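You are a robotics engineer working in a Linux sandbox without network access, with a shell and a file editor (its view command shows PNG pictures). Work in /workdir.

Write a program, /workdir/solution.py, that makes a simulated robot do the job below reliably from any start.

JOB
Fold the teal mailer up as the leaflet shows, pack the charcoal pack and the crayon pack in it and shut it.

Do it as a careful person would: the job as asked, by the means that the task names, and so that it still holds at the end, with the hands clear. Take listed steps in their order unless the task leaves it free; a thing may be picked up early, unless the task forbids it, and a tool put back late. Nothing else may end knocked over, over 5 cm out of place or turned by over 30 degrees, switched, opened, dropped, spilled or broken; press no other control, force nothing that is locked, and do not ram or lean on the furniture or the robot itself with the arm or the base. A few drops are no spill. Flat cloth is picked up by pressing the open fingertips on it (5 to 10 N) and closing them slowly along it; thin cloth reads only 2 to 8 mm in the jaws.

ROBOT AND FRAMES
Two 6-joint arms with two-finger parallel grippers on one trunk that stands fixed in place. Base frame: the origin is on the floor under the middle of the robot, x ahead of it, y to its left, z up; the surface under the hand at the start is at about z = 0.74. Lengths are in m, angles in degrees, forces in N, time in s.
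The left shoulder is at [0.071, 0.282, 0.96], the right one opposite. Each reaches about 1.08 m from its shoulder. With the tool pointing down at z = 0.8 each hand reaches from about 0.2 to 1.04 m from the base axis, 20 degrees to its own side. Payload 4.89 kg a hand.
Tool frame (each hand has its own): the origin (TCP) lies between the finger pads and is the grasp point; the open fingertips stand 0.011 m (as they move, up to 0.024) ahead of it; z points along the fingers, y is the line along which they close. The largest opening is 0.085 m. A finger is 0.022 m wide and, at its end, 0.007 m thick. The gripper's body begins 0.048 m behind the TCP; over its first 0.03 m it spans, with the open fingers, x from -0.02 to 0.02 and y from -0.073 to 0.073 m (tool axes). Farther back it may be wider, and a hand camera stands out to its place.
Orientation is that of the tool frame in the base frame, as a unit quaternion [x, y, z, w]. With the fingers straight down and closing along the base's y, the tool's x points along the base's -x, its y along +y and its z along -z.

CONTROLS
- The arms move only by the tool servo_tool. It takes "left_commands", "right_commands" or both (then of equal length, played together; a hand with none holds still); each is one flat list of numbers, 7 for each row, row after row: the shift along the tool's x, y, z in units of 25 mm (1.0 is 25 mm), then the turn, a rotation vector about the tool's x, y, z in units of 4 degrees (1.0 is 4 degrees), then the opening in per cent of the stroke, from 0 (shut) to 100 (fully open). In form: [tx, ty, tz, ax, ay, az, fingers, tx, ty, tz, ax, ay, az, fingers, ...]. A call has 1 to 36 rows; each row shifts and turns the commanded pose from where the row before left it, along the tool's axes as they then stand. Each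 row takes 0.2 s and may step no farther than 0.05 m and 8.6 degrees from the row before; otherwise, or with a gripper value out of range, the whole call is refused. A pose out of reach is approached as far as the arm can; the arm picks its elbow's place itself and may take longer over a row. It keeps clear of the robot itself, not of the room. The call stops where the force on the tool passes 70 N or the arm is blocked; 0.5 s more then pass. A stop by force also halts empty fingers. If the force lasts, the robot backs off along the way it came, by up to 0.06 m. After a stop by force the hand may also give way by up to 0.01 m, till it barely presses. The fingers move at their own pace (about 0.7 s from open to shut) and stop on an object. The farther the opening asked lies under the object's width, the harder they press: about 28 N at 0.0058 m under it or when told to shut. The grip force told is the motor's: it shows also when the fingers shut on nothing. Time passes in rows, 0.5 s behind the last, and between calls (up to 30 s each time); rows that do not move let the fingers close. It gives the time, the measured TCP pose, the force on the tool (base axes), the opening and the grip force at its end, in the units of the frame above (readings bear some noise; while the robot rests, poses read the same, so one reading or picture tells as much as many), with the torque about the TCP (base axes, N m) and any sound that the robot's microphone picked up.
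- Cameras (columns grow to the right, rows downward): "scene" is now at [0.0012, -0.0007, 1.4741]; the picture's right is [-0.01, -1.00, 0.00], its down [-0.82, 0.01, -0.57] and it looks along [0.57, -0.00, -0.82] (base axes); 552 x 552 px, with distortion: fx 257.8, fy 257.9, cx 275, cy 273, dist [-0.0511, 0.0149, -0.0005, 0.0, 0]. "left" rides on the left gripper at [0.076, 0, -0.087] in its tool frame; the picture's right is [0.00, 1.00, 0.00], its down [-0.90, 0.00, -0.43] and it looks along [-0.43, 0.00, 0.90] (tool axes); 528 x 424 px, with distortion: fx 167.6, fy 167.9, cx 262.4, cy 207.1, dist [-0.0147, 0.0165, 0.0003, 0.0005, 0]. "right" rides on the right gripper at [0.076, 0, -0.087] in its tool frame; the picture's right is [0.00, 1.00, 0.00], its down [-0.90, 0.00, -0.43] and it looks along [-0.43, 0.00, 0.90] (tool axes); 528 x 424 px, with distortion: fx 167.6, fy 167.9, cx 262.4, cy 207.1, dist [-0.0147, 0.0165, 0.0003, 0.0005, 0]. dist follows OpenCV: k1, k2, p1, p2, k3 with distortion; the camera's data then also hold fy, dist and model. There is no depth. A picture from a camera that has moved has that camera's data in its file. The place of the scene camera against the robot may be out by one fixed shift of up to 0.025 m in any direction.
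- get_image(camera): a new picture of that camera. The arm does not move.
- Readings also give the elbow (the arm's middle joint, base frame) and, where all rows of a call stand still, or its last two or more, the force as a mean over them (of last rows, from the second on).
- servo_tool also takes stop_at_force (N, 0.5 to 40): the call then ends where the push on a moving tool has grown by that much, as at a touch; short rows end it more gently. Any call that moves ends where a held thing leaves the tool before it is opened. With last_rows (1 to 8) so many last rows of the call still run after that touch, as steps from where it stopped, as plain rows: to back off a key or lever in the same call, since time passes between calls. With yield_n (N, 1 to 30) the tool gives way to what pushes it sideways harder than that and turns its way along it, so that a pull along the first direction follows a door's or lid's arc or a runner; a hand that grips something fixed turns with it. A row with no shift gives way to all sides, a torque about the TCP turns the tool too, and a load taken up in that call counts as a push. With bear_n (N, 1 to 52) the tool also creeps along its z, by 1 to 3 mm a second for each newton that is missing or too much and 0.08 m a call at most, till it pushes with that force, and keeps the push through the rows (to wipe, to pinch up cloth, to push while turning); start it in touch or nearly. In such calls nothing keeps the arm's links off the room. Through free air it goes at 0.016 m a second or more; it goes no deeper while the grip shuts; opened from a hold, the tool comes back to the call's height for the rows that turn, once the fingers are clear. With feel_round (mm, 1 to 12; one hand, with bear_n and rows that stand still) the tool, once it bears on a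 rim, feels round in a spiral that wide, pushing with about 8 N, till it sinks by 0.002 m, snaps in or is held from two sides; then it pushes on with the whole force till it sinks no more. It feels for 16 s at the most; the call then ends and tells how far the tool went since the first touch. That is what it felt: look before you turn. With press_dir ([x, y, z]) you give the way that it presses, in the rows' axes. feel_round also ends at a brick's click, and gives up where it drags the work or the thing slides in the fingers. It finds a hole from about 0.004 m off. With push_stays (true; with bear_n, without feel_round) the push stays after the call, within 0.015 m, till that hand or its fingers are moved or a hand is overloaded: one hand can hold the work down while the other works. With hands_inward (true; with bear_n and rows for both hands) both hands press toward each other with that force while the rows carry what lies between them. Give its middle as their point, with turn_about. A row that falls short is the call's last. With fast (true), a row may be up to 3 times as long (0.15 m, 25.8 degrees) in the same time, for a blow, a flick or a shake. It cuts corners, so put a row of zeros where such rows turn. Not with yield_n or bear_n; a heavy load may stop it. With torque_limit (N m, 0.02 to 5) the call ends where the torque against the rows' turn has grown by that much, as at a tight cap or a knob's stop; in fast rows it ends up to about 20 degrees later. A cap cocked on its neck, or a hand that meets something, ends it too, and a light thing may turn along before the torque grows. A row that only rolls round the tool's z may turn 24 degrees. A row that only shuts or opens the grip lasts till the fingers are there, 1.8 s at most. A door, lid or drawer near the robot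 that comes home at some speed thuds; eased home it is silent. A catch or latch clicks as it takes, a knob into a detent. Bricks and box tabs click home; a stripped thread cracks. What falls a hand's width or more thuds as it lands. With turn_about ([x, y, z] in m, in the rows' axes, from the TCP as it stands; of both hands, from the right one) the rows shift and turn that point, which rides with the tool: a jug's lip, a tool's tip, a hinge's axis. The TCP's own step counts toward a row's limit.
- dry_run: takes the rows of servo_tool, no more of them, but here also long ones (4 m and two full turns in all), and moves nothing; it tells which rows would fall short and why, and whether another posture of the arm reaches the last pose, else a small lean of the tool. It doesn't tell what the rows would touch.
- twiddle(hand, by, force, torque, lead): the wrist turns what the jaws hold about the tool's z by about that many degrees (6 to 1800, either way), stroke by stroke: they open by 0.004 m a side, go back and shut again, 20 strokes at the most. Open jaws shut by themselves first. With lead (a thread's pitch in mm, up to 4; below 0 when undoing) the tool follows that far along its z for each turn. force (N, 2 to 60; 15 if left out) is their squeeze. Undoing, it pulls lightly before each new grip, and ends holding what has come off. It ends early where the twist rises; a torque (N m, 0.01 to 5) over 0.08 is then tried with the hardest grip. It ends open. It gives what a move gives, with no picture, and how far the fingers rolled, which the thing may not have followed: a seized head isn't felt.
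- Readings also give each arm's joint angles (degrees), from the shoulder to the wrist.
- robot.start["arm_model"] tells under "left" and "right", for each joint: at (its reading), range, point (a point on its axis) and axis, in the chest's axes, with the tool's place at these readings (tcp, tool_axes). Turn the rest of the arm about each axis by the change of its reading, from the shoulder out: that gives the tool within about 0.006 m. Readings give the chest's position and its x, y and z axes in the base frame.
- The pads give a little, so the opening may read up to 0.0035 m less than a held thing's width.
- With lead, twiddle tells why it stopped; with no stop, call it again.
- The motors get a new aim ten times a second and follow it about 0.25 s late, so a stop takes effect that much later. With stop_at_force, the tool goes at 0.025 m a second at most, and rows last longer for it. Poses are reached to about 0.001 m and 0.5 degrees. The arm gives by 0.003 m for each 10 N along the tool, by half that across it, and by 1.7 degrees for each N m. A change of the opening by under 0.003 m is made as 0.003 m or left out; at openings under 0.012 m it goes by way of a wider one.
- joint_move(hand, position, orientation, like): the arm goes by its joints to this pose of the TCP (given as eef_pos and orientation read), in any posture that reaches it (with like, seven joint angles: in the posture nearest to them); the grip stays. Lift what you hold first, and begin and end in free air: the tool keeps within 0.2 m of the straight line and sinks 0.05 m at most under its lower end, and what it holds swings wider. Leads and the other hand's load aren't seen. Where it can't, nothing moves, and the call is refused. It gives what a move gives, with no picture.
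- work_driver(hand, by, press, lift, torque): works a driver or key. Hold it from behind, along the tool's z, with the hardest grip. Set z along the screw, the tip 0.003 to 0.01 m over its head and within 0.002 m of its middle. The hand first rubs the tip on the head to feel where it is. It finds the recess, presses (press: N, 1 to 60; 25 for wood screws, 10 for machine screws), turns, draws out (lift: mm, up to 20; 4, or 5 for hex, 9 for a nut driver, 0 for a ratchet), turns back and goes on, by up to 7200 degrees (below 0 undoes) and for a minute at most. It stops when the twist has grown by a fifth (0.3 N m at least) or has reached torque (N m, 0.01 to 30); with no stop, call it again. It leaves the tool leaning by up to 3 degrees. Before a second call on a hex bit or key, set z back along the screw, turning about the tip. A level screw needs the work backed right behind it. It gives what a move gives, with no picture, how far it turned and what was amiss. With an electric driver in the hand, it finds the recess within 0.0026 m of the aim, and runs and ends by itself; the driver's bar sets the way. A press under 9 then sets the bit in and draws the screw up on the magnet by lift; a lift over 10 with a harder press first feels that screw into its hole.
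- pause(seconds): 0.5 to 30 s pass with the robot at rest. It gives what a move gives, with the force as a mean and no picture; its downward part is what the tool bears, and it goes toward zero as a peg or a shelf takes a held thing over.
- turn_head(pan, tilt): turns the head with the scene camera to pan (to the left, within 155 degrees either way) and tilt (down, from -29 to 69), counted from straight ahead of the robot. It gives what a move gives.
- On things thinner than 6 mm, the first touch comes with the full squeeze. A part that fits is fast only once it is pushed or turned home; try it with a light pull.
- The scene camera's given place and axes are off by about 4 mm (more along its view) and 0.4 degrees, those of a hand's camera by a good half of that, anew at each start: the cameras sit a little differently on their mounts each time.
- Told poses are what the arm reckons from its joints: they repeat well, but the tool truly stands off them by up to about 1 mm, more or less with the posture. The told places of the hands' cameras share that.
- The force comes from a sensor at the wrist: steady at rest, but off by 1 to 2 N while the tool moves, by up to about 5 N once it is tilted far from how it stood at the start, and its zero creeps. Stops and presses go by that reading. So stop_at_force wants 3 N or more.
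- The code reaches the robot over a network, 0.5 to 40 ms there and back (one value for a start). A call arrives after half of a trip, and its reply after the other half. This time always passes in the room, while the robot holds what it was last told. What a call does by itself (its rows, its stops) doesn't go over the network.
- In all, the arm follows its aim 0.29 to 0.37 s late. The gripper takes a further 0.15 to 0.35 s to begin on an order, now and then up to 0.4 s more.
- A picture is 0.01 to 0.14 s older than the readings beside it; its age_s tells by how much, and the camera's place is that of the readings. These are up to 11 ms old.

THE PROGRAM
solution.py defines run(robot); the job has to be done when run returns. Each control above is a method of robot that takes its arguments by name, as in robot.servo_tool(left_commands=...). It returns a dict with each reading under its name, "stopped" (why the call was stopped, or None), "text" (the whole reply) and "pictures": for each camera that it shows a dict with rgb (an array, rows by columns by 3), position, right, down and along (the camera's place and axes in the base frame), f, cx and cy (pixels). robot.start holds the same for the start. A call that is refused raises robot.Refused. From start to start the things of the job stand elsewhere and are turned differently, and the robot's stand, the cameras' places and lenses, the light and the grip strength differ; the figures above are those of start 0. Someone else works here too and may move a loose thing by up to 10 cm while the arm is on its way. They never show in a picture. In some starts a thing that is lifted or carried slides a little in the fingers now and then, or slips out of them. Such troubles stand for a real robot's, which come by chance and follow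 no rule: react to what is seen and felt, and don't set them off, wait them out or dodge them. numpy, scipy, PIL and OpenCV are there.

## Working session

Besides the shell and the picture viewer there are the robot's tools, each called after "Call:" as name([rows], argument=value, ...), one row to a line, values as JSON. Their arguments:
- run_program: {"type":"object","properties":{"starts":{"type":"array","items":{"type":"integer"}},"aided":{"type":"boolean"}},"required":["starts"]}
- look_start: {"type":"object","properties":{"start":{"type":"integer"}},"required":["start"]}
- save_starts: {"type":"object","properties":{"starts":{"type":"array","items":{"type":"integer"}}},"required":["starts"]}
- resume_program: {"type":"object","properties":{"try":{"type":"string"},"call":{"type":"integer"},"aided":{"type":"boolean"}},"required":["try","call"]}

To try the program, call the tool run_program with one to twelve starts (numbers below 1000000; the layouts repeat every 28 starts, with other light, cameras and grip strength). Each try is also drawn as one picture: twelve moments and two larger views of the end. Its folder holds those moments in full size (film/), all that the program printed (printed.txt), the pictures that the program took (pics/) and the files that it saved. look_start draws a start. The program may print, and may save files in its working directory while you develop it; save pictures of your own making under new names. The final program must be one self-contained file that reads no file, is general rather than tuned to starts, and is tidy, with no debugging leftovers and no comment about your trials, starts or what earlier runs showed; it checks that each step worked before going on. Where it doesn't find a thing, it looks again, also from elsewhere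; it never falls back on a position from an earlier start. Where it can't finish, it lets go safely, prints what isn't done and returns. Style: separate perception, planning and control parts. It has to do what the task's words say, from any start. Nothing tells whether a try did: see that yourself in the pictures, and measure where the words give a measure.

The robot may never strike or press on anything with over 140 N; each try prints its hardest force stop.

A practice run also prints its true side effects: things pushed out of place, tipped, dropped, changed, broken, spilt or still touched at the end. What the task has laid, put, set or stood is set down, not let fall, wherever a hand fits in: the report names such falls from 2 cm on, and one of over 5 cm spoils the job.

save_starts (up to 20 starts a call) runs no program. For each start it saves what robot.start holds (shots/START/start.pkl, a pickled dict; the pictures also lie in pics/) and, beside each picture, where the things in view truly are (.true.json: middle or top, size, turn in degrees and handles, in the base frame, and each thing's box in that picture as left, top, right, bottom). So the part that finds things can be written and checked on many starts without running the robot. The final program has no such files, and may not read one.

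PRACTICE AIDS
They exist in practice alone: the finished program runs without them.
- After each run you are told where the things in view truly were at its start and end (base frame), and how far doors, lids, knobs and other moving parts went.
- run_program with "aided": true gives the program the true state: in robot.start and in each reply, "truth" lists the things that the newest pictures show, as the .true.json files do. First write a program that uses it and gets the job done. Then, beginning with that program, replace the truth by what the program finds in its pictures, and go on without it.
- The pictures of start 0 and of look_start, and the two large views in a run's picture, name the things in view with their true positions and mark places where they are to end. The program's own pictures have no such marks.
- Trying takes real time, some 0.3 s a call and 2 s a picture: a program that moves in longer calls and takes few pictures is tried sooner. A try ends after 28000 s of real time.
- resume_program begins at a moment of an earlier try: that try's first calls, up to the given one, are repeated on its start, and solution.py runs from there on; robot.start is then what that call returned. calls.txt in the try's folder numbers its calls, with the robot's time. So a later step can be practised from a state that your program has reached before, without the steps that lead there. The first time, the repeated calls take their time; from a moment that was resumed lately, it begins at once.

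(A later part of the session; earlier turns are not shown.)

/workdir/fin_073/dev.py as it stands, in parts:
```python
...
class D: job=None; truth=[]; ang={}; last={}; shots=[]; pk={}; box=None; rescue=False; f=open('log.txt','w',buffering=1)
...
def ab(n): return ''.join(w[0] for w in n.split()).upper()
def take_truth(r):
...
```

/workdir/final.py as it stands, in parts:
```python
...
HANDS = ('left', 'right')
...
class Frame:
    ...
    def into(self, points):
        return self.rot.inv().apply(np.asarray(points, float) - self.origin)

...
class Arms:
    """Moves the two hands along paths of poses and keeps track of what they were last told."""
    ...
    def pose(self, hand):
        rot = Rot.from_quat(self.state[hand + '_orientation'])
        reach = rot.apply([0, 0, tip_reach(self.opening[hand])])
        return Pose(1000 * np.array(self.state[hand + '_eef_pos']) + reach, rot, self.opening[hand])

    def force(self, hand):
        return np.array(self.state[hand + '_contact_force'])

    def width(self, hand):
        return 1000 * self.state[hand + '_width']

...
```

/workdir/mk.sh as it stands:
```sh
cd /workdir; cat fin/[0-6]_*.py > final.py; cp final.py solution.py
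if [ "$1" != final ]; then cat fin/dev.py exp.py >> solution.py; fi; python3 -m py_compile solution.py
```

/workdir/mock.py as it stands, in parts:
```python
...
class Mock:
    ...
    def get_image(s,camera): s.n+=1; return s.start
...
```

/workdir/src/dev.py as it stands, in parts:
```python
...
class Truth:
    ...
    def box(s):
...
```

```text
truly, at the end (base frame, m): teal mailer middle [0.548, -0.002, 0.741], turned -90.0 degrees; charcoal pack middle [0.546, -0.002, 0.751], turned 90.0 degrees; teal mailer inside top [0.552, -0.002, 0.743], turned -90.0 degrees; crayon pack middle [0.547, -0.002, 0.768], turned 90.0 degrees; teal mailer left wall top middle [0.548, 0.098, 0.804], turned to 93.3 degrees (shut 90.0, open 0.0); teal mailer right wall top middle [0.548, -0.103, 0.804], turned to 92.8 degrees (shut 90.0, open 0.0); teal mailer left outer wall middle [0.548, 0.101, 0.773], turned to 89.6 degrees (shut 90.0, open 0.0); teal mailer right back ear middle [0.578, -0.102, 0.771], turned to 89.5 degrees (shut 90.0, open 0.0); teal mailer right outer wall middle [0.548, -0.106, 0.773], turned to 89.6 degrees (shut 90.0, open 0.0); teal mailer left lid wing middle [0.549, 0.088, 0.779], turned to 94.7 degrees (shut 90.0, open 0.0); teal mailer left inner wall middle [0.548, 0.094, 0.773], turned to 86.0 degrees (shut 90.0, open 0.0); teal mailer right lid wing middle [0.549, -0.093, 0.779], turned to 93.4 degrees (shut 90.0, open 0.0); teal mailer right inner wall middle [0.548, -0.099, 0.773], turned to 86.6 degrees (shut 90.0, open 0.0); teal mailer right front ear middle [0.518, -0.103, 0.772], turned to 89.5 degrees (shut 90.0, open 0.0); teal mailer lid middle [0.548, -0.002, 0.802], turned to 91.3 degrees (shut 90.0, open 0.0); teal mailer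 back wall middle [0.601, -0.002, 0.773], turned to 91.2 degrees (shut 90.0, open 0.0)
truly, parts that move: teal mailer right inner wall turns from 90 (shut) to 0 (open) degrees: 0 at the start, 0 to 109.7 on the way, 86.6 at the end; teal mailer right front ear turns from 90 (shut) to 0 (open) degrees: -0 at the start, -5.2 to 153.2 on the way, 89.5 at the end; teal mailer right wall top turns from 90 (shut) to 0 (open) degrees: 0 at the start, 0 to 94.5 on the way, 92.8 at the end; teal mailer right outer wall turns from 90 (shut) to 0 (open) degrees: -0 at the start, -0 to 90.1 on the way, 89.6 at the end; teal mailer left inner wall turns from 90 (shut) to 0 (open) degrees: 0 at the start, 0 to 109.6 on the way, 86 at the end; teal mailer left wall top turns from 90 (shut) to 0 (open) degrees: 0 at the start, 0 to 98.9 on the way, 93.3 at the end; teal mailer left back ear turns from 90 (shut) to 0 (open) degrees: 0 at the start, -37.6 to 145.5 on the way, 89.5 at the end; teal mailer left outer wall turns from 90 (shut) to 0 (open) degrees: -0 at the start, -0.2 to 90.3 on the way, 89.6 at the end
Backing off: the left side wall is not locked yet (stopped in row 10 (left hand): the force on the tool changed by as much as was asked; the commanded pose now lies on the row's line, as far along as the tool got).
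The mailer is folded, packed and shut.

start 1026: the program ran to its end; ended at 593 s after 274 calls; force stops 0; side effects: none; picture: runs/073_start1026/film.png
truly, at the start (base frame, m): teal mailer middle [0.615, 0.031, 0.741], turned -112.0 degrees; charcoal pack middle [0.705, 0.465, 0.748], turned 55.0 degrees; teal mailer inside top [0.619, 0.029, 0.743], turned -112.0 degrees; crayon pack middle [0.568, -0.32, 0.748], turned -132.0 degrees; teal mailer right back ear middle [0.646, -0.115, 0.741], turned to 0.0 degrees (shut 90.0, open 0.0); teal mailer right lid wing middle [0.728, -0.14, 0.741], turned to 0.0 degrees (shut 90.0, open 0.0); teal mailer right inner wall middle [0.537, -0.158, 0.741], turned to 0.0 degrees (shut 90.0, open 0.0); teal mailer right wall top middle [0.55, -0.126, 0.741], turned to 0.0 degrees (shut 90.0, open 0.0); teal mailer right outer wall middle [0.564, -0.094, 0.741], turned to -0.0 degrees (shut 90.0, open 0.0); teal mailer left inner wall middle [0.692, 0.22, 0.741], turned to 0.0 degrees (shut 90.0, open 0.0); teal mailer left front ear middle [0.584, 0.177, 0.741], turned to -0.0 degrees (shut 90.0, open 0.0); teal mailer left wall top middle [0.679, 0.188, 0.741], turned to 0.0 degrees (shut 90.0, open 0.0); teal mailer left outer wall middle [0.666, 0.156, 0.741], turned to -0.0 degrees (shut 90.0, open 0.0); teal mailer lid middle [0.772, -0.033, 0.741], turned to -0.0 degrees (shut 90.0, open 0.0); teal mailer back wall middle [0.694, -0.002, 0.741], turned to -0.0 degrees (shut 90.0, open 0.0); teal mailer right front ear middle [0.49, -0.052, 0.741], turned to -0.0 degrees (shut 90.0, open 0.0)
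truly, at the end (base frame, m): teal mailer middle [0.565, 0.0, 0.741], turned -91.0 degrees; charcoal pack middle [0.566, 0.0, 0.751], turned -92.0 degrees; teal mailer inside top [0.569, 0.0, 0.743], turned -91.0 degrees; teal mailer left wall top middle [0.566, 0.1, 0.804], turned to 93.1 degrees (shut 90.0, open 0.0); teal mailer right wall top middle [0.564, -0.101, 0.804], turned to 92.6 degrees (shut 90.0, open 0.0); teal mailer left outer wall middle [0.566, 0.103, 0.773], turned to 89.6 degrees (shut 90.0, open 0.0); teal mailer right back ear middle [0.593, -0.101, 0.771], turned to 89.5 degrees (shut 90.0, open 0.0); teal mailer right outer wall middle [0.564, -0.104, 0.773], turned to 89.6 degrees (shut 90.0, open 0.0); teal mailer left lid wing middle [0.567, 0.089, 0.779], turned to 95.4 degrees (shut 90.0, open 0.0); teal mailer right lid wing middle [0.565, -0.091, 0.779], turned to 94.4 degrees (shut 90.0, open 0.0); teal mailer left inner wall middle [0.566, 0.096, 0.773], turned to 86.2 degrees (shut 90.0, open 0.0); teal mailer right inner wall middle [0.564, -0.097, 0.773], turned to 86.7 degrees (shut 90.0, open 0.0); teal mailer right front ear middle [0.533, -0.1, 0.772], turned to 89.5 degrees (shut 90.0, open 0.0); teal mailer lid middle [0.565, 0.0, 0.802], turned to 91.3 degrees (shut 90.0, open 0.0); teal mailer back wall middle [0.618, -0.001, 0.773], turned to 91.1 degrees (shut 90.0, open 0.0); teal mailer tuck flap middle [0.513, 0.0, 0.772], turned to 88.2 degrees (shut 90.0, open 0.0)
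truly, parts that move: teal mailer right back ear turns from 90 (shut) to 0 (open) degrees: 0 at the start, -34 to 149.3 on the way, 89.5 at the end; teal mailer right lid wing turns from 90 (shut) to 0 (open) degrees: 0 at the start, 0 to 163.3 on the way, 94.4 at the end; teal mailer right inner wall turns from 90 (shut) to 0 (open) degrees: 0 at the start, 0 to 109.9 on the way, 86.7 at the end; teal mailer right wall top turns from 90 (shut) to 0 (open) degrees: 0 at the start, 0 to 94.3 on the way, 92.6 at the end; teal mailer right outer wall turns from 90 (shut) to 0 (open) degrees: -0 at the start, -0 to 90 on the way, 89.6 at the end; teal mailer left inner wall turns from 90 (shut) to 0 (open) degrees: 0 at the start, 0 to 108.4 on the way, 86.2 at the end; teal mailer left front ear turns from 90 (shut) to 0 (open) degrees: -0 at the start, -6.9 to 147.8 on the way, 89.5 at the end; teal mailer left wall top turns from 90 (shut) to 0 (open) degrees: 0 at the start, 0 to 98.8 on the way, 93.1 at the end
The mailer is folded, packed and shut.

start 1027: the program ran to its end; ended at 610 s after 276 calls; force stops 0; side effects: none; picture: runs/073_start1027/film.png
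truly, at the start (base frame, m): teal mailer middle [0.679, 0.125, 0.741], turned -178.0 degrees; charcoal pack middle [0.628, 0.374, 0.748], turned 52.0 degrees; teal mailer inside top [0.679, 0.121, 0.743], turned -178.0 degrees; crayon pack middle [0.544, -0.186, 0.748], turned 58.0 degrees; teal mailer right lid wing middle [0.571, -0.049, 0.741], turned to 0.0 degrees (shut 90.0, open 0.0); teal mailer right front ear middle [0.552, 0.204, 0.741], turned to -0.0 degrees (shut 90.0, open 0.0); teal mailer tuck flap middle [0.689, -0.125, 0.741], turned to -0.0 degrees (shut 90.0, open 0.0); teal mailer lid middle [0.686, -0.044, 0.741], turned to -0.0 degrees (shut 90.0, open 0.0); teal mailer right back ear middle [0.559, 0.036, 0.741], turned to 0.0 degrees (shut 90.0, open 0.0); teal mailer front wall middle [0.676, 0.21, 0.741], turned to 0.0 degrees (shut 90.0, open 0.0); teal mailer right outer wall middle [0.544, 0.12, 0.741], turned to -0.0 degrees (shut 90.0, open 0.0); teal mailer right wall top middle [0.509, 0.118, 0.741], turned to -0.0 degrees (shut 90.0, open 0.0); teal mailer right inner wall middle [0.475, 0.117, 0.741], turned to 0.0 degrees (shut 90.0, open 0.0); teal mailer back wall middle [0.683, 0.039, 0.741], turned to -0.0 degrees (shut 90.0, open 0.0); teal mailer left lid wing middle [0.801, -0.04, 0.741], turned to 0.0 degrees (shut 90.0, open 0.0); teal mailer left front ear middle [0.799, 0.214, 0.741], turned to -0.0 degrees (shut 90.0, open 0.0)
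truly, at the end (base frame, m): teal mailer middle [0.565, 0.001, 0.741], turned -91.0 degrees; charcoal pack middle [0.566, 0.003, 0.751], turned -91.0 degrees; teal mailer inside top [0.569, 0.001, 0.743], turned -91.0 degrees; teal mailer left wall top middle [0.567, 0.101, 0.804], turned to 93.6 degrees (shut 90.0, open 0.0); teal mailer right wall top middle [0.563, -0.099, 0.804], turned to 93.3 degrees (shut 90.0, open 0.0); teal mailer left outer wall middle [0.567, 0.105, 0.773], turned to 89.6 degrees (shut 90.0, open 0.0); teal mailer left lid wing middle [0.568, 0.092, 0.779], turned to 93.3 degrees (shut 90.0, open 0.0); teal mailer right back ear middle [0.593, -0.1, 0.771], turned to 89.5 degrees (shut 90.0, open 0.0); teal mailer right outer wall middle [0.563, -0.102, 0.773], turned to 89.6 degrees (shut 90.0, open 0.0); teal mailer left inner wall middle [0.567, 0.097, 0.773], turned to 85.8 degrees (shut 90.0, open 0.0); teal mailer right lid wing middle [0.565, -0.09, 0.779], turned to 93.2 degrees (shut 90.0, open 0.0); teal mailer right inner wall middle [0.563, -0.095, 0.773], turned to 86.0 degrees (shut 90.0, open 0.0); teal mailer right front ear middle [0.533, -0.098, 0.772], turned to 89.5 degrees (shut 90.0, open 0.0); teal mailer lid middle [0.566, 0.001, 0.802], turned to 91.3 degrees (shut 90.0, open 0.0); teal mailer back wall middle [0.619, 0.0, 0.773], turned to 91.2 degrees (shut 90.0, open 0.0); teal mailer tuck flap middle [0.514, 0.002, 0.772], turned to 88.3 degrees (shut 90.0, open 0.0)
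truly, parts that move: teal mailer right lid wing turns from 90 (shut) to 0 (open) degrees: 0 at the start, 0 to 161.3 on the way, 93.2 at the end; teal mailer right front ear turns from 90 (shut) to 0 (open) degrees: -0 at the start, -7 to 148.3 on the way, 89.5 at the end; teal mailer tuck flap turns from 90 (shut) to 0 (open) degrees: -0 at the start, -0 to 131.2 on the way, 88.3 at the end; teal mailer lid turns from 90 (shut) to 0 (open) degrees: -0 at the start, -64.4 to 91.4 on the way, 91.3 at the end; teal mailer right back ear turns from 90 (shut) to 0 (open) degrees: 0 at the start, -33.8 to 147.8 on the way, 89.5 at the end; teal mailer front wall turns from 90 (shut) to 0 (open) degrees: 0 at the start, -3 to 138.3 on the way, 89.2 at the end; teal mailer right outer wall turns from 90 (shut) to 0 (open) degrees: -0 at the start, -0 to 90 on the way, 89.6 at the end; teal mailer right wall top turns from 90 (shut) to 0 (open) degrees: -0 at the start, -0 to 93.9 on the way, 93.3 at the end
The mailer is folded, packed and shut.

start 1028: the program ran to its end; ended at 620 s after 285 calls; force stops 0; side effects: none; picture: runs/073_start1028/film.png
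truly, at the start (base frame, m): teal mailer middle [0.68, 0.152, 0.741], turned -104.0 degrees; charcoal pack middle [0.786, 0.478, 0.748], turned 3.0 degrees; teal mailer inside top [0.684, 0.151, 0.743], turned -104.0 degrees; crayon pack middle [0.78, -0.187, 0.748], turned -111.0 degrees; teal mailer right inner wall middle [0.632, -0.046, 0.741], turned to 0.0 degrees (shut 90.0, open 0.0); teal mailer right wall top middle [0.641, -0.013, 0.741], turned to 0.0 degrees (shut 90.0, open 0.0); teal mailer right back ear middle [0.733, 0.012, 0.741], turned to 0.0 degrees (shut 90.0, open 0.0); teal mailer right outer wall middle [0.649, 0.021, 0.741], turned to -0.0 degrees (shut 90.0, open 0.0); teal mailer right lid wing middle [0.818, 0.0, 0.741], turned to 0.0 degrees (shut 90.0, open 0.0); teal mailer left inner wall middle [0.728, 0.351, 0.741], turned to 0.0 degrees (shut 90.0, open 0.0); teal mailer left wall top middle [0.72, 0.317, 0.741], turned to 0.0 degrees (shut 90.0, open 0.0); teal mailer right front ear middle [0.57, 0.052, 0.741], turned to -0.0 degrees (shut 90.0, open 0.0); teal mailer left front ear middle [0.628, 0.292, 0.741], turned to -0.0 degrees (shut 90.0, open 0.0); teal mailer left outer wall middle [0.712, 0.283, 0.741], turned to -0.0 degrees (shut 90.0, open 0.0); teal mailer back wall middle [0.764, 0.132, 0.741], turned to -0.0 degrees (shut 90.0, open 0.0); teal mailer left back ear middle [0.791, 0.253, 0.741], turned to 0.0 degrees (shut 90.0, open 0.0)
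truly, at the end (base frame, m): teal mailer middle [0.658, -0.003, 0.741], turned -90.0 degrees; charcoal pack middle [0.657, -0.002, 0.751], turned -90.0 degrees; teal mailer inside top [0.662, -0.003, 0.743], turned -90.0 degrees; crayon pack middle [0.658, -0.002, 0.768], turned -91.0 degrees; teal mailer right wall top middle [0.659, -0.103, 0.804], turned to 92.6 degrees (shut 90.0, open 0.0); teal mailer left wall top middle [0.658, 0.097, 0.804], turned to 93.9 degrees (shut 90.0, open 0.0); teal mailer right back ear middle [0.688, -0.103, 0.771], turned to 89.5 degrees (shut 90.0, open 0.0); teal mailer right outer wall middle [0.659, -0.107, 0.773], turned to 89.6 degrees (shut 90.0, open 0.0); teal mailer left outer wall middle [0.658, 0.1, 0.773], turned to 89.6 degrees (shut 90.0, open 0.0); teal mailer right lid wing middle [0.66, -0.093, 0.779], turned to 94.7 degrees (shut 90.0, open 0.0); teal mailer right inner wall middle [0.659, -0.099, 0.773], turned to 86.8 degrees (shut 90.0, open 0.0); teal mailer left lid wing middle [0.659, 0.087, 0.779], turned to 95.3 degrees (shut 90.0, open 0.0); teal mailer left inner wall middle [0.658, 0.093, 0.773], turned to 85.5 degrees (shut 90.0, open 0.0); teal mailer right front ear middle [0.628, -0.103, 0.772], turned to 89.5 degrees (shut 90.0, open 0.0); teal mailer lid middle [0.659, -0.003, 0.802], turned to 91.3 degrees (shut 90.0, open 0.0); teal mailer back wall middle [0.712, -0.003, 0.773], turned to 91.2 degrees (shut 90.0, open 0.0)
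truly, parts that move: teal mailer right inner wall turns from 90 (shut) to 0 (open) degrees: 0 at the start, 0 to 110.3 on the way, 86.8 at the end; teal mailer right wall top turns from 90 (shut) to 0 (open) degrees: 0 at the start, 0 to 94.3 on the way, 92.6 at the end; teal mailer right back ear turns from 90 (shut) to 0 (open) degrees: 0 at the start, -38.6 to 149.4 on the way, 89.5 at the end; teal mailer right outer wall turns from 90 (shut) to 0 (open) degrees: -0 at the start, -0 to 90.1 on the way, 89.6 at the end; teal mailer right lid wing turns from 90 (shut) to 0 (open) degrees: 0 at the start, 0 to 163.8 on the way, 94.7 at the end; teal mailer left inner wall turns from 90 (shut) to 0 (open) degrees: 0 at the start, 0 to 107.4 on the way, 85.5 at the end; teal mailer left wall top turns from 90 (shut) to 0 (open) degrees: 0 at the start, 0 to 98.5 on the way, 93.9 at the end; teal mailer right front ear turns from 90 (shut) to 0 (open) degrees: -0 at the start, -4 to 151.1 on the way, 89.5 at the end
Backing off: the crayon pack is not in the mailer yet (stopped in row 5 (right hand): the force on the tool changed by as much as was asked; the commanded pose now lies on the row's line, as far along as the tool got).
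The mailer is folded, packed and shut.

start 1029: the program ran to its end; ended at 656 s after 298 calls; force stops 0; side effects: none; picture: runs/073_start1029/film.png
truly, at the start (base frame, m): teal mailer middle [0.687, 0.109, 0.741], turned 124.0 degrees; charcoal pack middle [0.918, 0.248, 0.748], turned 116.0 degrees; teal mailer inside top [0.684, 0.106, 0.743], turned 124.0 degrees; crayon pack middle [0.734, -0.278, 0.748], turned 100.0 degrees; teal mailer left lid wing middle [0.609, -0.081, 0.741], turned to 0.0 degrees (shut 90.0, open 0.0); teal mailer tuck flap middle [0.479, -0.029, 0.741], turned to -0.0 degrees (shut 90.0, open 0.0); teal mailer lid middle [0.546, 0.015, 0.741], turned to -0.0 degrees (shut 90.0, open 0.0); teal mailer right inner wall middle [0.574, 0.279, 0.741], turned to 0.0 degrees (shut 90.0, open 0.0); teal mailer left back ear middle [0.685, -0.041, 0.741], turned to 0.0 degrees (shut 90.0, open 0.0); teal mailer right front ear middle [0.689, 0.258, 0.741], turned to -0.0 degrees (shut 90.0, open 0.0); teal mailer right wall top middle [0.593, 0.25, 0.741], turned to 0.0 degrees (shut 90.0, open 0.0); teal mailer right outer wall middle [0.613, 0.221, 0.741], turned to -0.0 degrees (shut 90.0, open 0.0); teal mailer back wall middle [0.616, 0.061, 0.741], turned to -0.0 degrees (shut 90.0, open 0.0); teal mailer right lid wing middle [0.482, 0.111, 0.741], turned to -0.0 degrees (shut 90.0, open 0.0); teal mailer left outer wall middle [0.762, -0.004, 0.741], turned to -0.0 degrees (shut 90.0, open 0.0); teal mailer left wall top middle [0.781, -0.033, 0.741], turned to 0.0 degrees (shut 90.0, open 0.0)
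truly, at the end (base frame, m): teal mailer middle [0.663, -0.001, 0.741], turned -90.0 degrees; charcoal pack middle [0.662, 0.0, 0.751], turned 90.0 degrees; teal mailer inside top [0.667, -0.001, 0.743], turned -90.0 degrees; crayon pack middle [0.662, 0.0, 0.768], turned -90.0 degrees; teal mailer right wall top middle [0.663, -0.101, 0.805], turned to 87.6 degrees (shut 90.0, open 0.0); teal mailer left wall top middle [0.664, 0.099, 0.804], turned to 92.0 degrees (shut 90.0, open 0.0); teal mailer left outer wall middle [0.664, 0.102, 0.773], turned to 89.6 degrees (shut 90.0, open 0.0); teal mailer right back ear middle [0.692, -0.101, 0.771], turned to 89.5 degrees (shut 90.0, open 0.0); teal mailer right outer wall middle [0.663, -0.105, 0.773], turned to 89.6 degrees (shut 90.0, open 0.0); teal mailer left lid wing middle [0.664, 0.09, 0.78], turned to 93.4 degrees (shut 90.0, open 0.0); teal mailer right lid wing middle [0.664, -0.092, 0.78], turned to 93.8 degrees (shut 90.0, open 0.0); teal mailer right inner wall middle [0.663, -0.097, 0.774], turned to 91.7 degrees (shut 90.0, open 0.0); teal mailer left inner wall middle [0.664, 0.095, 0.773], turned to 87.3 degrees (shut 90.0, open 0.0); teal mailer right front ear middle [0.632, -0.101, 0.772], turned to 89.5 degrees (shut 90.0, open 0.0); teal mailer lid middle [0.664, -0.001, 0.803], turned to 90.6 degrees (shut 90.0, open 0.0); teal mailer back wall middle [0.717, -0.001, 0.773], turned to 91.0 degrees (shut 90.0, open 0.0)
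truly, parts that move: teal mailer left lid wing turns from 90 (shut) to 0 (open) degrees: 0 at the start, 0 to 161.8 on the way, 93.4 at the end; teal mailer tuck flap turns from 90 (shut) to 0 (open) degrees: -0 at the start, -0 to 131.2 on the way, 89.1 at the end; teal mailer lid turns from 90 (shut) to 0 (open) degrees: -0 at the start, -64 to 91.5 on the way, 90.6 at the end; teal mailer right inner wall turns from 90 (shut) to 0 (open) degrees: 0 at the start, 0 to 110.4 on the way, 91.7 at the end; teal mailer left back ear turns from 90 (shut) to 0 (open) degrees: 0 at the start, -34.3 to 146.2 on the way, 89.5 at the end; teal mailer right front ear turns from 90 (shut) to 0 (open) degrees: -0 at the start, -5.1 to 150.8 on the way, 89.5 at the end; teal mailer right wall top turns from 90 (shut) to 0 (open) degrees: 0 at the start, 0 to 89.1 on the way, 87.6 at the end; teal mailer right outer wall turns from 90 (shut) to 0 (open) degrees: -0 at the start, -0 to 90 on the way, 89.6 at the end
The mailer is folded, packed and shut.

start 1030: the program ran to its end; ended at 618 s after 277 calls; force stops 0; side effects: none; picture: runs/073_start1030/film.png
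truly, at the start (base frame, m): teal mailer middle [0.628, 0.024, 0.741], turned -19.0 degrees; charcoal pack middle [0.59, 0.372, 0.748], turned -128.0 degrees; teal mailer inside top [0.629, 0.028, 0.743], turned -19.0 degrees; crayon pack middle [0.743, -0.231, 0.748], turned 139.0 degrees; teal mailer front wall middle [0.6, -0.056, 0.741], turned to 0.0 degrees (shut 90.0, open 0.0); teal mailer left front ear middle [0.483, -0.014, 0.741], turned to -0.0 degrees (shut 90.0, open 0.0); teal mailer right front ear middle [0.717, -0.096, 0.741], turned to -0.0 degrees (shut 90.0, open 0.0); teal mailer left outer wall middle [0.501, 0.069, 0.741], turned to -0.0 degrees (shut 90.0, open 0.0); teal mailer left lid wing middle [0.575, 0.223, 0.741], turned to 0.0 degrees (shut 90.0, open 0.0); teal mailer left wall top middle [0.468, 0.081, 0.741], turned to -0.0 degrees (shut 90.0, open 0.0); teal mailer right outer wall middle [0.755, -0.02, 0.741], turned to -0.0 degrees (shut 90.0, open 0.0); teal mailer left back ear middle [0.539, 0.145, 0.741], turned to 0.0 degrees (shut 90.0, open 0.0); teal mailer left inner wall middle [0.435, 0.092, 0.741], turned to -0.0 degrees (shut 90.0, open 0.0); teal mailer tuck flap middle [0.711, 0.26, 0.741], turned to -0.0 degrees (shut 90.0, open 0.0); teal mailer lid middle [0.684, 0.184, 0.741], turned to -0.0 degrees (shut 90.0, open 0.0); teal mailer right wall top middle [0.788, -0.032, 0.741], turned to 0.0 degrees (shut 90.0, open 0.0)
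truly, at the end (base frame, m): teal mailer middle [0.563, -0.001, 0.741], turned -91.0 degrees; charcoal pack middle [0.563, 0.0, 0.751], turned 89.0 degrees; teal mailer inside top [0.567, -0.001, 0.743], turned -91.0 degrees; crayon pack middle [0.563, -0.002, 0.768], turned -92.0 degrees; teal mailer left wall top middle [0.565, 0.099, 0.804], turned to 93.1 degrees (shut 90.0, open 0.0); teal mailer right wall top middle [0.561, -0.101, 0.804], turned to 92.5 degrees (shut 90.0, open 0.0); teal mailer left outer wall middle [0.565, 0.103, 0.773], turned to 89.6 degrees (shut 90.0, open 0.0); teal mailer right back ear middle [0.591, -0.102, 0.771], turned to 89.5 degrees (shut 90.0, open 0.0); teal mailer right outer wall middle [0.561, -0.104, 0.773], turned to 89.6 degrees (shut 90.0, open 0.0); teal mailer left lid wing middle [0.566, 0.09, 0.779], turned to 93.0 degrees (shut 90.0, open 0.0); teal mailer left inner wall middle [0.565, 0.095, 0.773], turned to 86.3 degrees (shut 90.0, open 0.0); teal mailer right lid wing middle [0.562, -0.091, 0.779], turned to 93.8 degrees (shut 90.0, open 0.0); teal mailer right inner wall middle [0.561, -0.097, 0.773], turned to 86.9 degrees (shut 90.0, open 0.0); teal mailer right front ear middle [0.531, -0.1, 0.772], turned to 89.5 degrees (shut 90.0, open 0.0); teal mailer lid middle [0.563, -0.001, 0.802], turned to 91.3 degrees (shut 90.0, open 0.0); teal mailer back wall middle [0.616, -0.002, 0.773], turned to 91.1 degrees (shut 90.0, open 0.0)
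truly, parts that move: teal mailer front wall turns from 90 (shut) to 0 (open) degrees: 0 at the start, -3.3 to 138.3 on the way, 89.3 at the end; teal mailer left front ear turns from 90 (shut) to 0 (open) degrees: -0 at the start, -7 to 147.5 on the way, 89.5 at the end; teal mailer right front ear turns from 90 (shut) to 0 (open) degrees: -0 at the start, -7 to 148.5 on the way, 89.5 at the end; teal mailer left outer wall turns from 90 (shut) to 0 (open) degrees: -0 at the start, -0.2 to 90.1 on the way, 89.6 at the end; teal mailer left lid wing turns from 90 (shut) to 0 (open) degrees: 0 at the start, 0 to 161.1 on the way, 93 at the end; teal mailer left wall top turns from 90 (shut) to 0 (open) degrees: -0 at the start, -0 to 98.9 on the way, 93.1 at the end; teal mailer right outer wall turns from 90 (shut) to 0 (open) degrees: -0 at the start, -0 to 90.2 on the way, 89.6 at the end; teal mailer left back ear turns from 90 (shut) to 0 (open) degrees: 0 at the start, -34.5 to 144.6 on the way, 89.5 at the end
The mailer is folded, packed and shut.

start 1031: the program ran to its end; ended at 621 s after 279 calls; force stops 0; side effects: none; picture: runs/073_start1031/film.png
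truly, at the start (base frame, m): teal mailer middle [0.767, 0.049, 0.741], turned -143.0 degrees; charcoal pack middle [0.653, 0.44, 0.748], turned 120.0 degrees; teal mailer inside top [0.769, 0.046, 0.743], turned -143.0 degrees; crayon pack middle [0.657, -0.245, 0.748], turned 90.0 degrees; teal mailer right back ear middle [0.719, -0.093, 0.741], turned to 0.0 degrees (shut 90.0, open 0.0); teal mailer right inner wall middle [0.604, -0.074, 0.741], turned to 0.0 degrees (shut 90.0, open 0.0); teal mailer right lid wing middle [0.778, -0.156, 0.741], turned to 0.0 degrees (shut 90.0, open 0.0); teal mailer right wall top middle [0.631, -0.054, 0.741], turned to 0.0 degrees (shut 90.0, open 0.0); teal mailer right outer wall middle [0.659, -0.032, 0.741], turned to -0.0 degrees (shut 90.0, open 0.0); teal mailer left front ear middle [0.814, 0.191, 0.741], turned to -0.0 degrees (shut 90.0, open 0.0); teal mailer front wall middle [0.715, 0.117, 0.741], turned to 0.0 degrees (shut 90.0, open 0.0); teal mailer right front ear middle [0.617, 0.041, 0.741], turned to -0.0 degrees (shut 90.0, open 0.0); teal mailer back wall middle [0.818, -0.019, 0.741], turned to -0.0 degrees (shut 90.0, open 0.0); teal mailer lid middle [0.869, -0.086, 0.741], turned to -0.0 degrees (shut 90.0, open 0.0); teal mailer tuck flap middle [0.918, -0.15, 0.741], turned to -0.0 degrees (shut 90.0, open 0.0); teal mailer left outer wall middle [0.874, 0.131, 0.741], turned to -0.0 degrees (shut 90.0, open 0.0)
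truly, at the end (base frame, m): teal mailer middle [0.662, -0.005, 0.741], turned -93.0 degrees; charcoal pack middle [0.661, -0.007, 0.751], turned 87.0 degrees; teal mailer inside top [0.666, -0.005, 0.743], turned -93.0 degrees; teal mailer left wall top middle [0.667, 0.095, 0.804], turned to 93.1 degrees (shut 90.0, open 0.0); teal mailer right wall top middle [0.657, -0.105, 0.804], turned to 92.5 degrees (shut 90.0, open 0.0); teal mailer left outer wall middle [0.667, 0.098, 0.773], turned to 89.6 degrees (shut 90.0, open 0.0); teal mailer left lid wing middle [0.667, 0.085, 0.779], turned to 93.5 degrees (shut 90.0, open 0.0); teal mailer right back ear middle [0.686, -0.107, 0.771], turned to 89.5 degrees (shut 90.0, open 0.0); teal mailer left inner wall middle [0.667, 0.091, 0.773], turned to 86.3 degrees (shut 90.0, open 0.0); teal mailer right outer wall middle [0.657, -0.109, 0.773], turned to 89.6 degrees (shut 90.0, open 0.0); teal mailer right lid wing middle [0.658, -0.095, 0.779], turned to 95.0 degrees (shut 90.0, open 0.0); teal mailer right inner wall middle [0.657, -0.101, 0.773], turned to 86.9 degrees (shut 90.0, open 0.0); teal mailer right front ear middle [0.626, -0.104, 0.772], turned to 89.5 degrees (shut 90.0, open 0.0); teal mailer lid middle [0.662, -0.005, 0.802], turned to 91.4 degrees (shut 90.0, open 0.0); teal mailer back wall middle [0.715, -0.008, 0.773], turned to 91.1 degrees (shut 90.0, open 0.0); teal mailer tuck flap middle [0.61, -0.003, 0.772], turned to 88.2 degrees (shut 90.0, open 0.0)
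truly, parts that move: teal mailer right back ear turns from 90 (shut) to 0 (open) degrees: 0 at the start, -35.8 to 147.8 on the way, 89.5 at the end; teal mailer right inner wall turns from 90 (shut) to 0 (open) degrees: 0 at the start, 0 to 110 on the way, 86.9 at the end; teal mailer right lid wing turns from 90 (shut) to 0 (open) degrees: 0 at the start, 0 to 162.9 on the way, 95 at the end; teal mailer right wall top turns from 90 (shut) to 0 (open) degrees: 0 at the start, 0 to 94.3 on the way, 92.5 at the end; teal mailer right outer wall turns from 90 (shut) to 0 (open) degrees: -0 at the start, -0 to 90.3 on the way, 89.6 at the end; teal mailer left front ear turns from 90 (shut) to 0 (open) degrees: -0 at the start, -4 to 153.2 on the way, 89.5 at the end; teal mailer front wall turns from 90 (shut) to 0 (open) degrees: 0 at the start, -3 to 136.7 on the way, 89.3 at the end; teal mailer right front ear turns from 90 (shut) to 0 (open) degrees: -0 at the start, -4 to 150.3 on the way, 89.5 at the end
The mailer is folded, packed and shut.
```

```bash
cd /workdir; cat > endpics.py <<'E'
import sys,glob,cv2,numpy as np
ims=[]
for d in sorted(glob.glob(f'/workdir/runs/{sys.argv[1]}_start*')):
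    p=sorted(glob.glob(d+'/pics/*.png')); t=[]
    for f in p[-2:]:
        im=cv2.imread(f); im=cv2.resize(im[60:330,110:420],(248,216)); t.append(im)
    im=np.hstack(t); cv2.putText(im,d.split('start')[1],(4,18),0,.6,(255,255,255),2); ims.append(im)
while len(ims)%3: ims.append(ims[0]*0)
cv2.imwrite('/workdir/ends.png',np.vstack([np.hstack(ims[i:i+3]) for i in range(0,len(ims),3)]))
E
python3 endpics.py 073; for s in 1022 1025; do echo == $s; grep -n -B4 -A14 "changed by" runs/073_start$s/calls.txt | cut -c1-260 | head -40; done; head -3 runs/073_start1022/calls.txt | cut -c1-300
```

```text
== 1022
== 1025
1 1.1 s turn_head
2 3.1 s servo_tool
3 3.1 s get_image
```

View /workdir/ends.png

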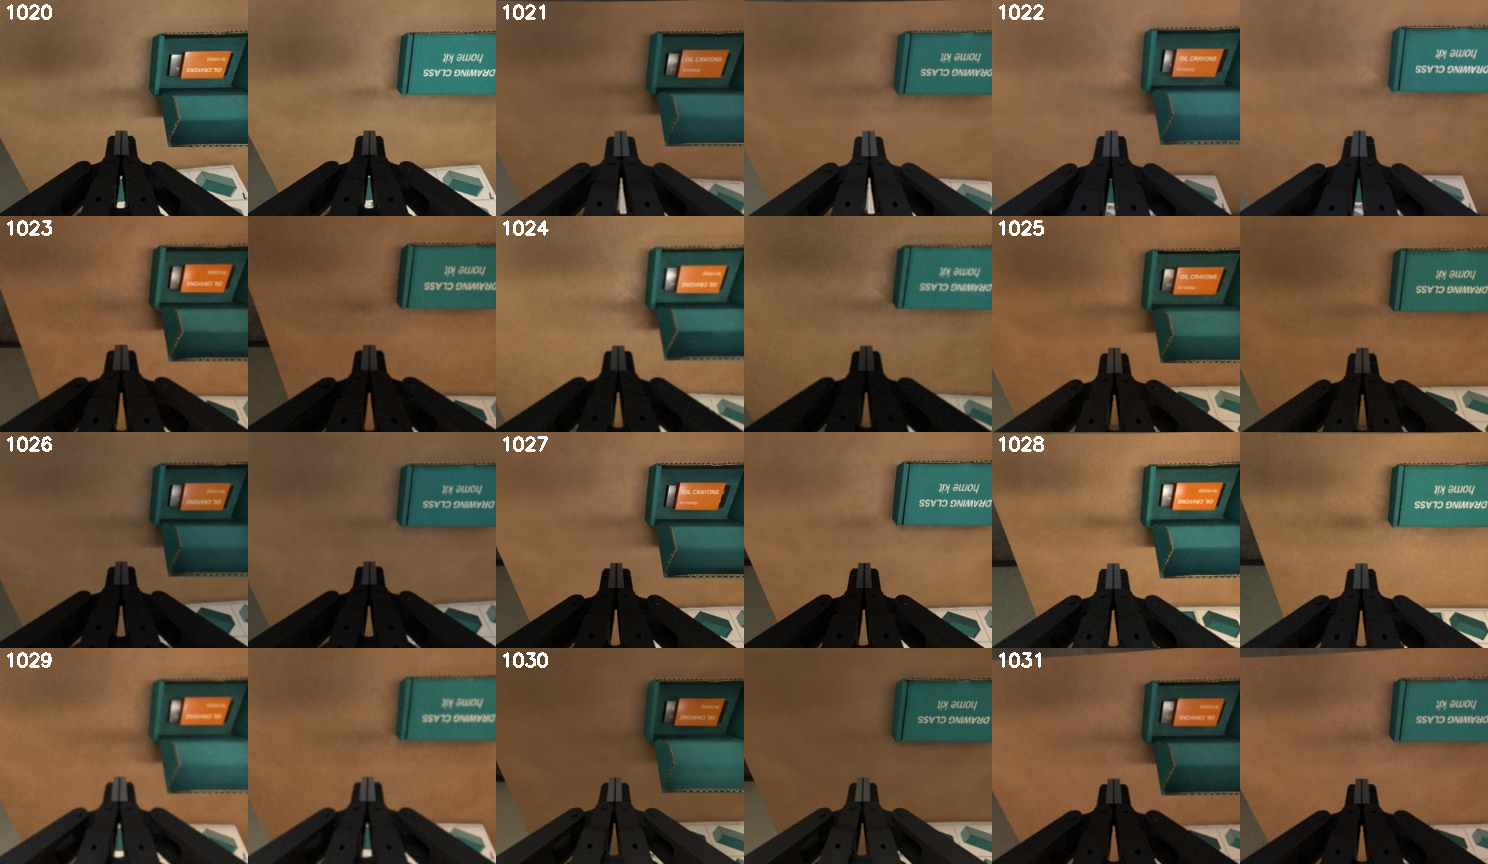

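```bash
cd /workdir; sed -n 112,150p runs/073_start1022/calls.txt | tr '\n' ';'; echo; echo; sed -n 150,185p runs/073_start1025/calls.txt | tr '\n' ';'; echo; cat exp_base.py; grep -h "get_under_side:4" runs/072_*/log.txt | cut -c1-120
```

```text
112 226.1 s get_image;113 229.6 s servo_tool;114 232.3 s servo_tool;115 234.3 s servo_tool;116 235.8 s servo_tool;117 236.6 s servo_tool;118 236.7 s get_image;119 241.0 s servo_tool;120 242.4 s servo_tool;121 250.3 s servo_tool;122 251.7 s servo_tool;123 254.4 s servo_tool;124 258.8 s servo_tool;125 259.7 s servo_tool;126 259.7 s get_image;127 262.1 s servo_tool;128 263.6 s servo_tool;129 270.8 s servo_tool;130 273.1 s servo_tool;131 275.1 s servo_tool;132 276.0 s servo_tool;133 276.0 s get_image;134 281.4 s servo_tool;135 290.2 s servo_tool;136 291.8 s servo_tool;137 293.9 s servo_tool;138 296.9 s servo_tool;139 297.0 s get_image;140 300.1 s servo_tool;141 302.7 s servo_tool;142 305.3 s servo_tool;143 307.8 s servo_tool;144 310.2 s servo_tool;145 312.7 s servo_tool;146 315.9 s servo_tool;147 316.7 s servo_tool;148 316.7 s get_image;149 321.4 s servo_tool;150 324.0 s servo_tool;

150 314.1 s get_image;151 317.1 s servo_tool;152 319.8 s servo_tool;153 321.0 s servo_tool;154 322.2 s servo_tool;155 325.6 s servo_tool;156 334.4 s servo_tool;157 337.1 s servo_tool;158 339.4 s servo_tool;159 341.8 s servo_tool;160 344.9 s servo_tool;161 347.1 s servo_tool;162 348.9 s servo_tool;163 351.3 s servo_tool;164 352.1 s servo_tool;165 352.1 s get_image;166 354.6 s servo_tool;167 357.6 s servo_tool;168 358.4 s servo_tool;169 358.4 s get_image;170 362.6 s servo_tool;171 365.2 s servo_tool;172 367.8 s servo_tool;173 369.2 s servo_tool;174 370.1 s servo_tool;175 370.1 s get_image;176 373.1 s servo_tool;177 375.6 s servo_tool;178 378.3 s servo_tool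;179 380.7 s servo_tool;180 383.1 s servo_tool;181 385.5 s servo_tool;182 388.6 s servo_tool;183 389.4 s servo_tool;184 389.4 s get_image;185 394.2 s servo_tool;
def setup(self, holder=None, opening=None, locked=()):
    take_truth(self.robot.get_image(camera='scene'))
    for h in HANDS: take_truth(self.robot.get_image(camera=h))
    self.box=D.box; self.flat=False; self.holder=holder; self.locked=set(locked)
    self.arms.opening.update(opening or dict(left=0,right=0)); self.arms.aim={h:self.arms.pose(h) for h in HANDS}
    self.edge=Frame((self.box.frame.origin[0]-150,0),SQUARE)
    self.slack={c:6 for c in PANELS if abs(self.box.angles[c])>20}
    self.packs={k:Frame(np.array(t['centre'])*1000,t['yaw']) for k,t in D.pk.items()}
    if holder: self.arms.press(holder,12,0.8)
def watch(self, names, times):
    o=[]
    for t in times:
        r=self.robot.pause(seconds=t); take_truth(r); o.append(f"{r['clock']:.0f}s "+' '.join(f"{ab(n)}={D.ang[n]:.1f}" for n in names))
    print(' | '.join(o))
140 306s get_under_side:4<roll_side R[216 -11 8]F2w0 |[-3. -0.9 -0. ] tilt9   
165 363s get_under_side:4<roll_side L[-217 -9 8]F3w0 |[ 3.4 -0. -0.1] tilt5   
135 293s get_under_side:4<roll_side R[218 -10 7]F2w0 |[-1.2 -1.4 -0.4] tilt9   
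160 349s get_under_side:4<roll_side L[-216 -11 8]F1w0 |[ 3. -0.4 -0.2] tilt5   
123 280s get_under_side:4<roll_side R[217 -10 8]F4w0 |[-2.5 -0.7 -0.2] tilt10   
148 337s get_under_side:4<roll_side L[-217 -11 8]F6w0 |[ 0.9 -0.8 0.1] tilt6   
146 322s get_under_side:4<roll_side R[218 -10 7]F3w0 |[-3.5 -0.7 -0.2] tilt9   
171 376s get_under_side:4<roll_side L[-217 -9 9]F3w0 |[ 0.4 -0.5 0.3] tilt6   
140 305s get_under_side:4<roll_side R[216 -11 8]F2w0 |[-1.1 -1.7 -0.2] tilt9   
166 365s get_under_side:4<roll_side L[-217 -11 7]F3w0 |[ 3.1 -0.5 -0.1] tilt5   
128 286s get_under_side:4<roll_side R[217 -11 8]F2w0 |[-0.5 -1.8 -0.2] tilt9   
153 342s get_under_side:4<roll_side L[-216 -10 7]F7w0 |[ 1.4 0.3 -0.1] tilt6   
133 296s get_under_side:4<roll_side R[217 -10 7]F2w0 |[-1.6 -1.8 -0.4] tilt9   
158 352s get_under_side:4<roll_side L[-216 -9 7]F2w0 |[ 1.3 -0.6 0.1] tilt5   
140 298s get_under_side:4<roll_side R[217 -11 7]F0w0 |[ 0. -1.9 -0.2] tilt9   
165 354s get_under_side:4<roll_side L[-216 -10 8]F1w0 |[ 2.8 -0.4 -0. ] tilt5   
128 282s get_under_side:4<roll_side R[217 -11 7]F1w0 |[-1.1 -1.4 -0.2] tilt9   
153 338s get_under_side:4<roll_side L[-217 -9 8]F1w0 |[2.9 0.4 0.2] tilt5   
135 290s get_under_side:4<roll_side R[216 -8 7]F2w0 |[-1.5 -1.5 -0.4] tilt9   
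160 347s get_under_side:4<roll_side L[-216 -9 8]F2w0 |[ 3.8 -0.5 -0.1] tilt5   
```

```bash
cd /workdir; cat > exp.py <<'E'
def run(robot):
    s=robot.start; print(s['stopped'])
    for c in ('scene','left','right'): take_truth(robot.get_image(camera=c))
    a=Arms(robot); a.opening.update(left=0,right=0); f=D.box.frame
    for h in HANDS: print(h,f.into(a.pose(h).tip),a.force(h),a.width(h))
    print(D.tilt,{ab(k):round(v,1) for k,v in D.ang.items()})
    for n in ('teal mailer','right outer wall','right wall top','right inner wall','left outer wall','left inner wall'):
        if n in D.T: print(n,f.into(np.array(D.T[n]['centre'])*1000))
E
bash mk.sh; grep -h "get_under_side:[248]" runs/072_start140/log.txt runs/072_start143/log.txt | cut -c1-170
```

```text
122 278s get_under_side:2<roll_side L[-29 -54 52]F2w3 R[261 -11 14]F4w0 BW=84 FW=82 LOW=3 |[-2.5 -0.7 -0.2] tilt9   
123 280s get_under_side:4<roll_side R[217 -10 8]F4w0 |[-2.5 -0.7 -0.2] tilt10   
124 282s get_under_side:8<roll_side L[-25 -54 30]F2w3 R[221 -10 19]F4w0 FW=90 LOW=1 RIW=6 ROW=12 RWT=7 |[-1.7 -0.1 0.1] tilt1   
147 334s get_under_side:2<roll_side R[ 30 -54 52]F2w3 L[-261 -11 13]F4w0 |[ 0.7 -0.8 0.1] tilt6   
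148 337s get_under_side:4<roll_side L[-217 -11 8]F6w0 |[ 0.9 -0.8 0.1] tilt6   
149 338s get_under_side:8<roll_side R[ 24 -54 31]F2w3 L[-221 -11 18]F4w0 LIW=6 LOW=12 LWT=6 |[-2.6 -0.1 0.2] tilt1   
127 283s get_under_side:2<roll_side L[-29 -55 51]F2w3 R[261 -10 12]F3w0 BW=84 FW=83 LOW=4 |[-0.7 -1.8 -0.1] tilt9   
128 286s get_under_side:4<roll_side R[217 -11 8]F2w0 |[-0.5 -1.8 -0.2] tilt9   
129 287s get_under_side:8<roll_side L[-26 -54 30]F2w3 R[221 -11 18]F2w0 FW=89 LOW=1 RIW=6 ROW=12 RWT=6 |[-0.3 1. -0. ] tilt1   
152 339s get_under_side:2<roll_side R[ 28 -54 52]F1w3 L[-261 -10 13]F6w0 |[ 1.4 0.3 -0.1] tilt6   
153 342s get_under_side:4<roll_side L[-216 -10 7]F7w0 |[ 1.4 0.3 -0.1] tilt6   
154 343s get_under_side:8<roll_side R[ 25 -54 30]F1w3 L[-220 -10 18]F6w0 LIW=6 LOW=12 LWT=6 |[0.4 0.3 0.3]   
```

Call:
resume_program(try="073_start1022", call=141, aided=true)

```text
start 1022: the program ran to its end; ended at 303 s after 3 calls; force stops 0; side effects: home box front is still touched; picture: runs/074_start1022/film.png
truly, at the start (base frame, m): teal mailer middle [0.605, -0.009, 0.741], turned -115.0 degrees; charcoal pack middle [0.634, 0.343, 0.748], turned -69.0 degrees; teal mailer inside top [0.609, -0.01, 0.743], turned -115.0 degrees; crayon pack middle [0.575, -0.4, 0.748], turned 12.0 degrees; teal mailer right lid wing middle [0.711, -0.184, 0.741], turned to 0.0 degrees (shut 90.0, open 0.0); teal mailer right back ear middle [0.629, -0.156, 0.741], turned to 0.0 degrees (shut 90.0, open 0.0); teal mailer right inner wall middle [0.519, -0.194, 0.741], turned to 0.0 degrees (shut 90.0, open 0.0); teal mailer right wall top middle [0.534, -0.163, 0.741], turned to 0.0 degrees (shut 90.0, open 0.0); teal mailer left front ear middle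 [0.581, 0.139, 0.741], turned to -0.0 degrees (shut 90.0, open 0.0); teal mailer right outer wall middle [0.548, -0.131, 0.741], turned to -0.0 degrees (shut 90.0, open 0.0); teal mailer left inner wall middle [0.691, 0.177, 0.741], turned to 0.0 degrees (shut 90.0, open 0.0); teal mailer left wall top middle [0.677, 0.146, 0.741], turned to 0.0 degrees (shut 90.0, open 0.0); teal mailer left outer wall middle [0.662, 0.114, 0.741], turned to -0.0 degrees (shut 90.0, open 0.0); teal mailer lid middle [0.759, -0.08, 0.741], turned to -0.0 degrees (shut 90.0, open 0.0); teal mailer back wall middle [0.683, -0.045, 0.741], turned to -0.0 degrees (shut 90.0, open 0.0); teal mailer tuck flap middle [0.832, -0.114, 0.741], turned to -0.0 degrees (shut 90.0, open 0.0)
truly, at the end (base frame, m): teal mailer middle [0.562, 0.007, 0.747], turned -90.0 degrees; charcoal pack middle [0.636, 0.358, 0.748], turned 0.0 degrees; teal mailer inside top [0.566, 0.007, 0.749], turned -90.0 degrees; crayon pack middle [0.575, -0.4, 0.748], turned 12.0 degrees; teal mailer front wall middle [0.508, 0.007, 0.783], turned to 85.2 degrees (shut 90.0, open 0.0); teal mailer right inner wall middle [0.561, -0.197, 0.746], turned to -0.2 degrees (shut 90.0, open 0.0); teal mailer right wall top middle [0.561, -0.162, 0.746], turned to -0.2 degrees (shut 90.0, open 0.0); teal mailer left front ear middle [0.533, 0.11, 0.783], turned to 84.2 degrees (shut 90.0, open 0.0); teal mailer right outer wall middle [0.562, -0.128, 0.746], turned to 0.6 degrees (shut 90.0, open 0.0); teal mailer left back ear middle [0.601, 0.109, 0.779], turned to 84.8 degrees (shut 90.0, open 0.0); teal mailer back wall middle [0.624, 0.007, 0.773], turned to 80.2 degrees (shut 90.0, open 0.0); teal mailer right front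 ear middle [0.532, -0.095, 0.781], turned to 84.9 degrees (shut 90.0, open 0.0); teal mailer left outer wall middle [0.563, 0.142, 0.749], turned to 0.4 degrees (shut 90.0, open 0.0); teal mailer lid middle [0.645, 0.006, 0.855], turned to 0.7 degrees (shut 90.0, open 0.0); teal mailer right back ear middle [0.6, -0.095, 0.777], turned to 85.6 degrees (shut 90.0, open 0.0); teal mailer left wall top middle [0.563, 0.177, 0.75], turned to 0.9 degrees (shut 90.0, open 0.0)
truly, parts that move: teal mailer right lid wing turns from 90 (shut) to 0 (open) degrees: 0 at the start, 0 to 0 on the way, 0 at the end; teal mailer right back ear turns from 90 (shut) to 0 (open) degrees: 0 at the start, -35 to 148.4 on the way, 85.6 at the end; teal mailer right inner wall turns from 90 (shut) to 0 (open) degrees: 0 at the start, -0.2 to 0 on the way, -0.2 at the end; teal mailer right wall top turns from 90 (shut) to 0 (open) degrees: 0 at the start, -0.2 to 0 on the way, -0.2 at the end; teal mailer left front ear turns from 90 (shut) to 0 (open) degrees: -0 at the start, -6.2 to 147.5 on the way, 84.2 at the end; teal mailer right outer wall turns from 90 (shut) to 0 (open) degrees: -0 at the start, -0 to 0.6 on the way, 0.6 at the end; teal mailer left inner wall turns from 90 (shut) to 0 (open) degrees: 0 at the start, 0 to 0 on the way, 0 at the end; teal mailer left wall top turns from 90 (shut) to 0 (open) degrees: 0 at the start, 0 to 1.7 on the way, 0.9 at the end
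stopped in row 10 (right hand): the force on the tool changed by as much as was asked; the commanded pose now lies on the row's line, as far along as the tool got
left [-23.3 -53.6  50. ] [ 0.   1.4 -0.7] 2.8
right [233.   -6.5   9. ] [-0.5  0.9  1.4] 0.0
5 {'FW': 85.2, 'RIW': -0.2, 'RWT': -0.2, 'LFE': 84.2, 'ROW': 0.6, 'LBE': 84.8, 'BW': 80.2, 'RFE': 84.9, 'LOW': 0.4, 'L': 0.7, 'RBE': 85.6, 'LWT': 0.9}
teal mailer [ 0.4 -0.2  7. ]
right outer wall [135.4   0.6   6. ]
right wall top [169.4  -0.2   6. ]
right inner wall [204.4  -0.    6. ]
left outer wall [-134.6    0.     9. ]
```

```bash
cd /workdir; : > exp.py; bash mk.sh final; md5sum solution.py backup_073.py
```

```text
42abdb6e5609fd94f48fbc950720c347  solution.py
42abdb6e5609fd94f48fbc950720c347  backup_073.py
```

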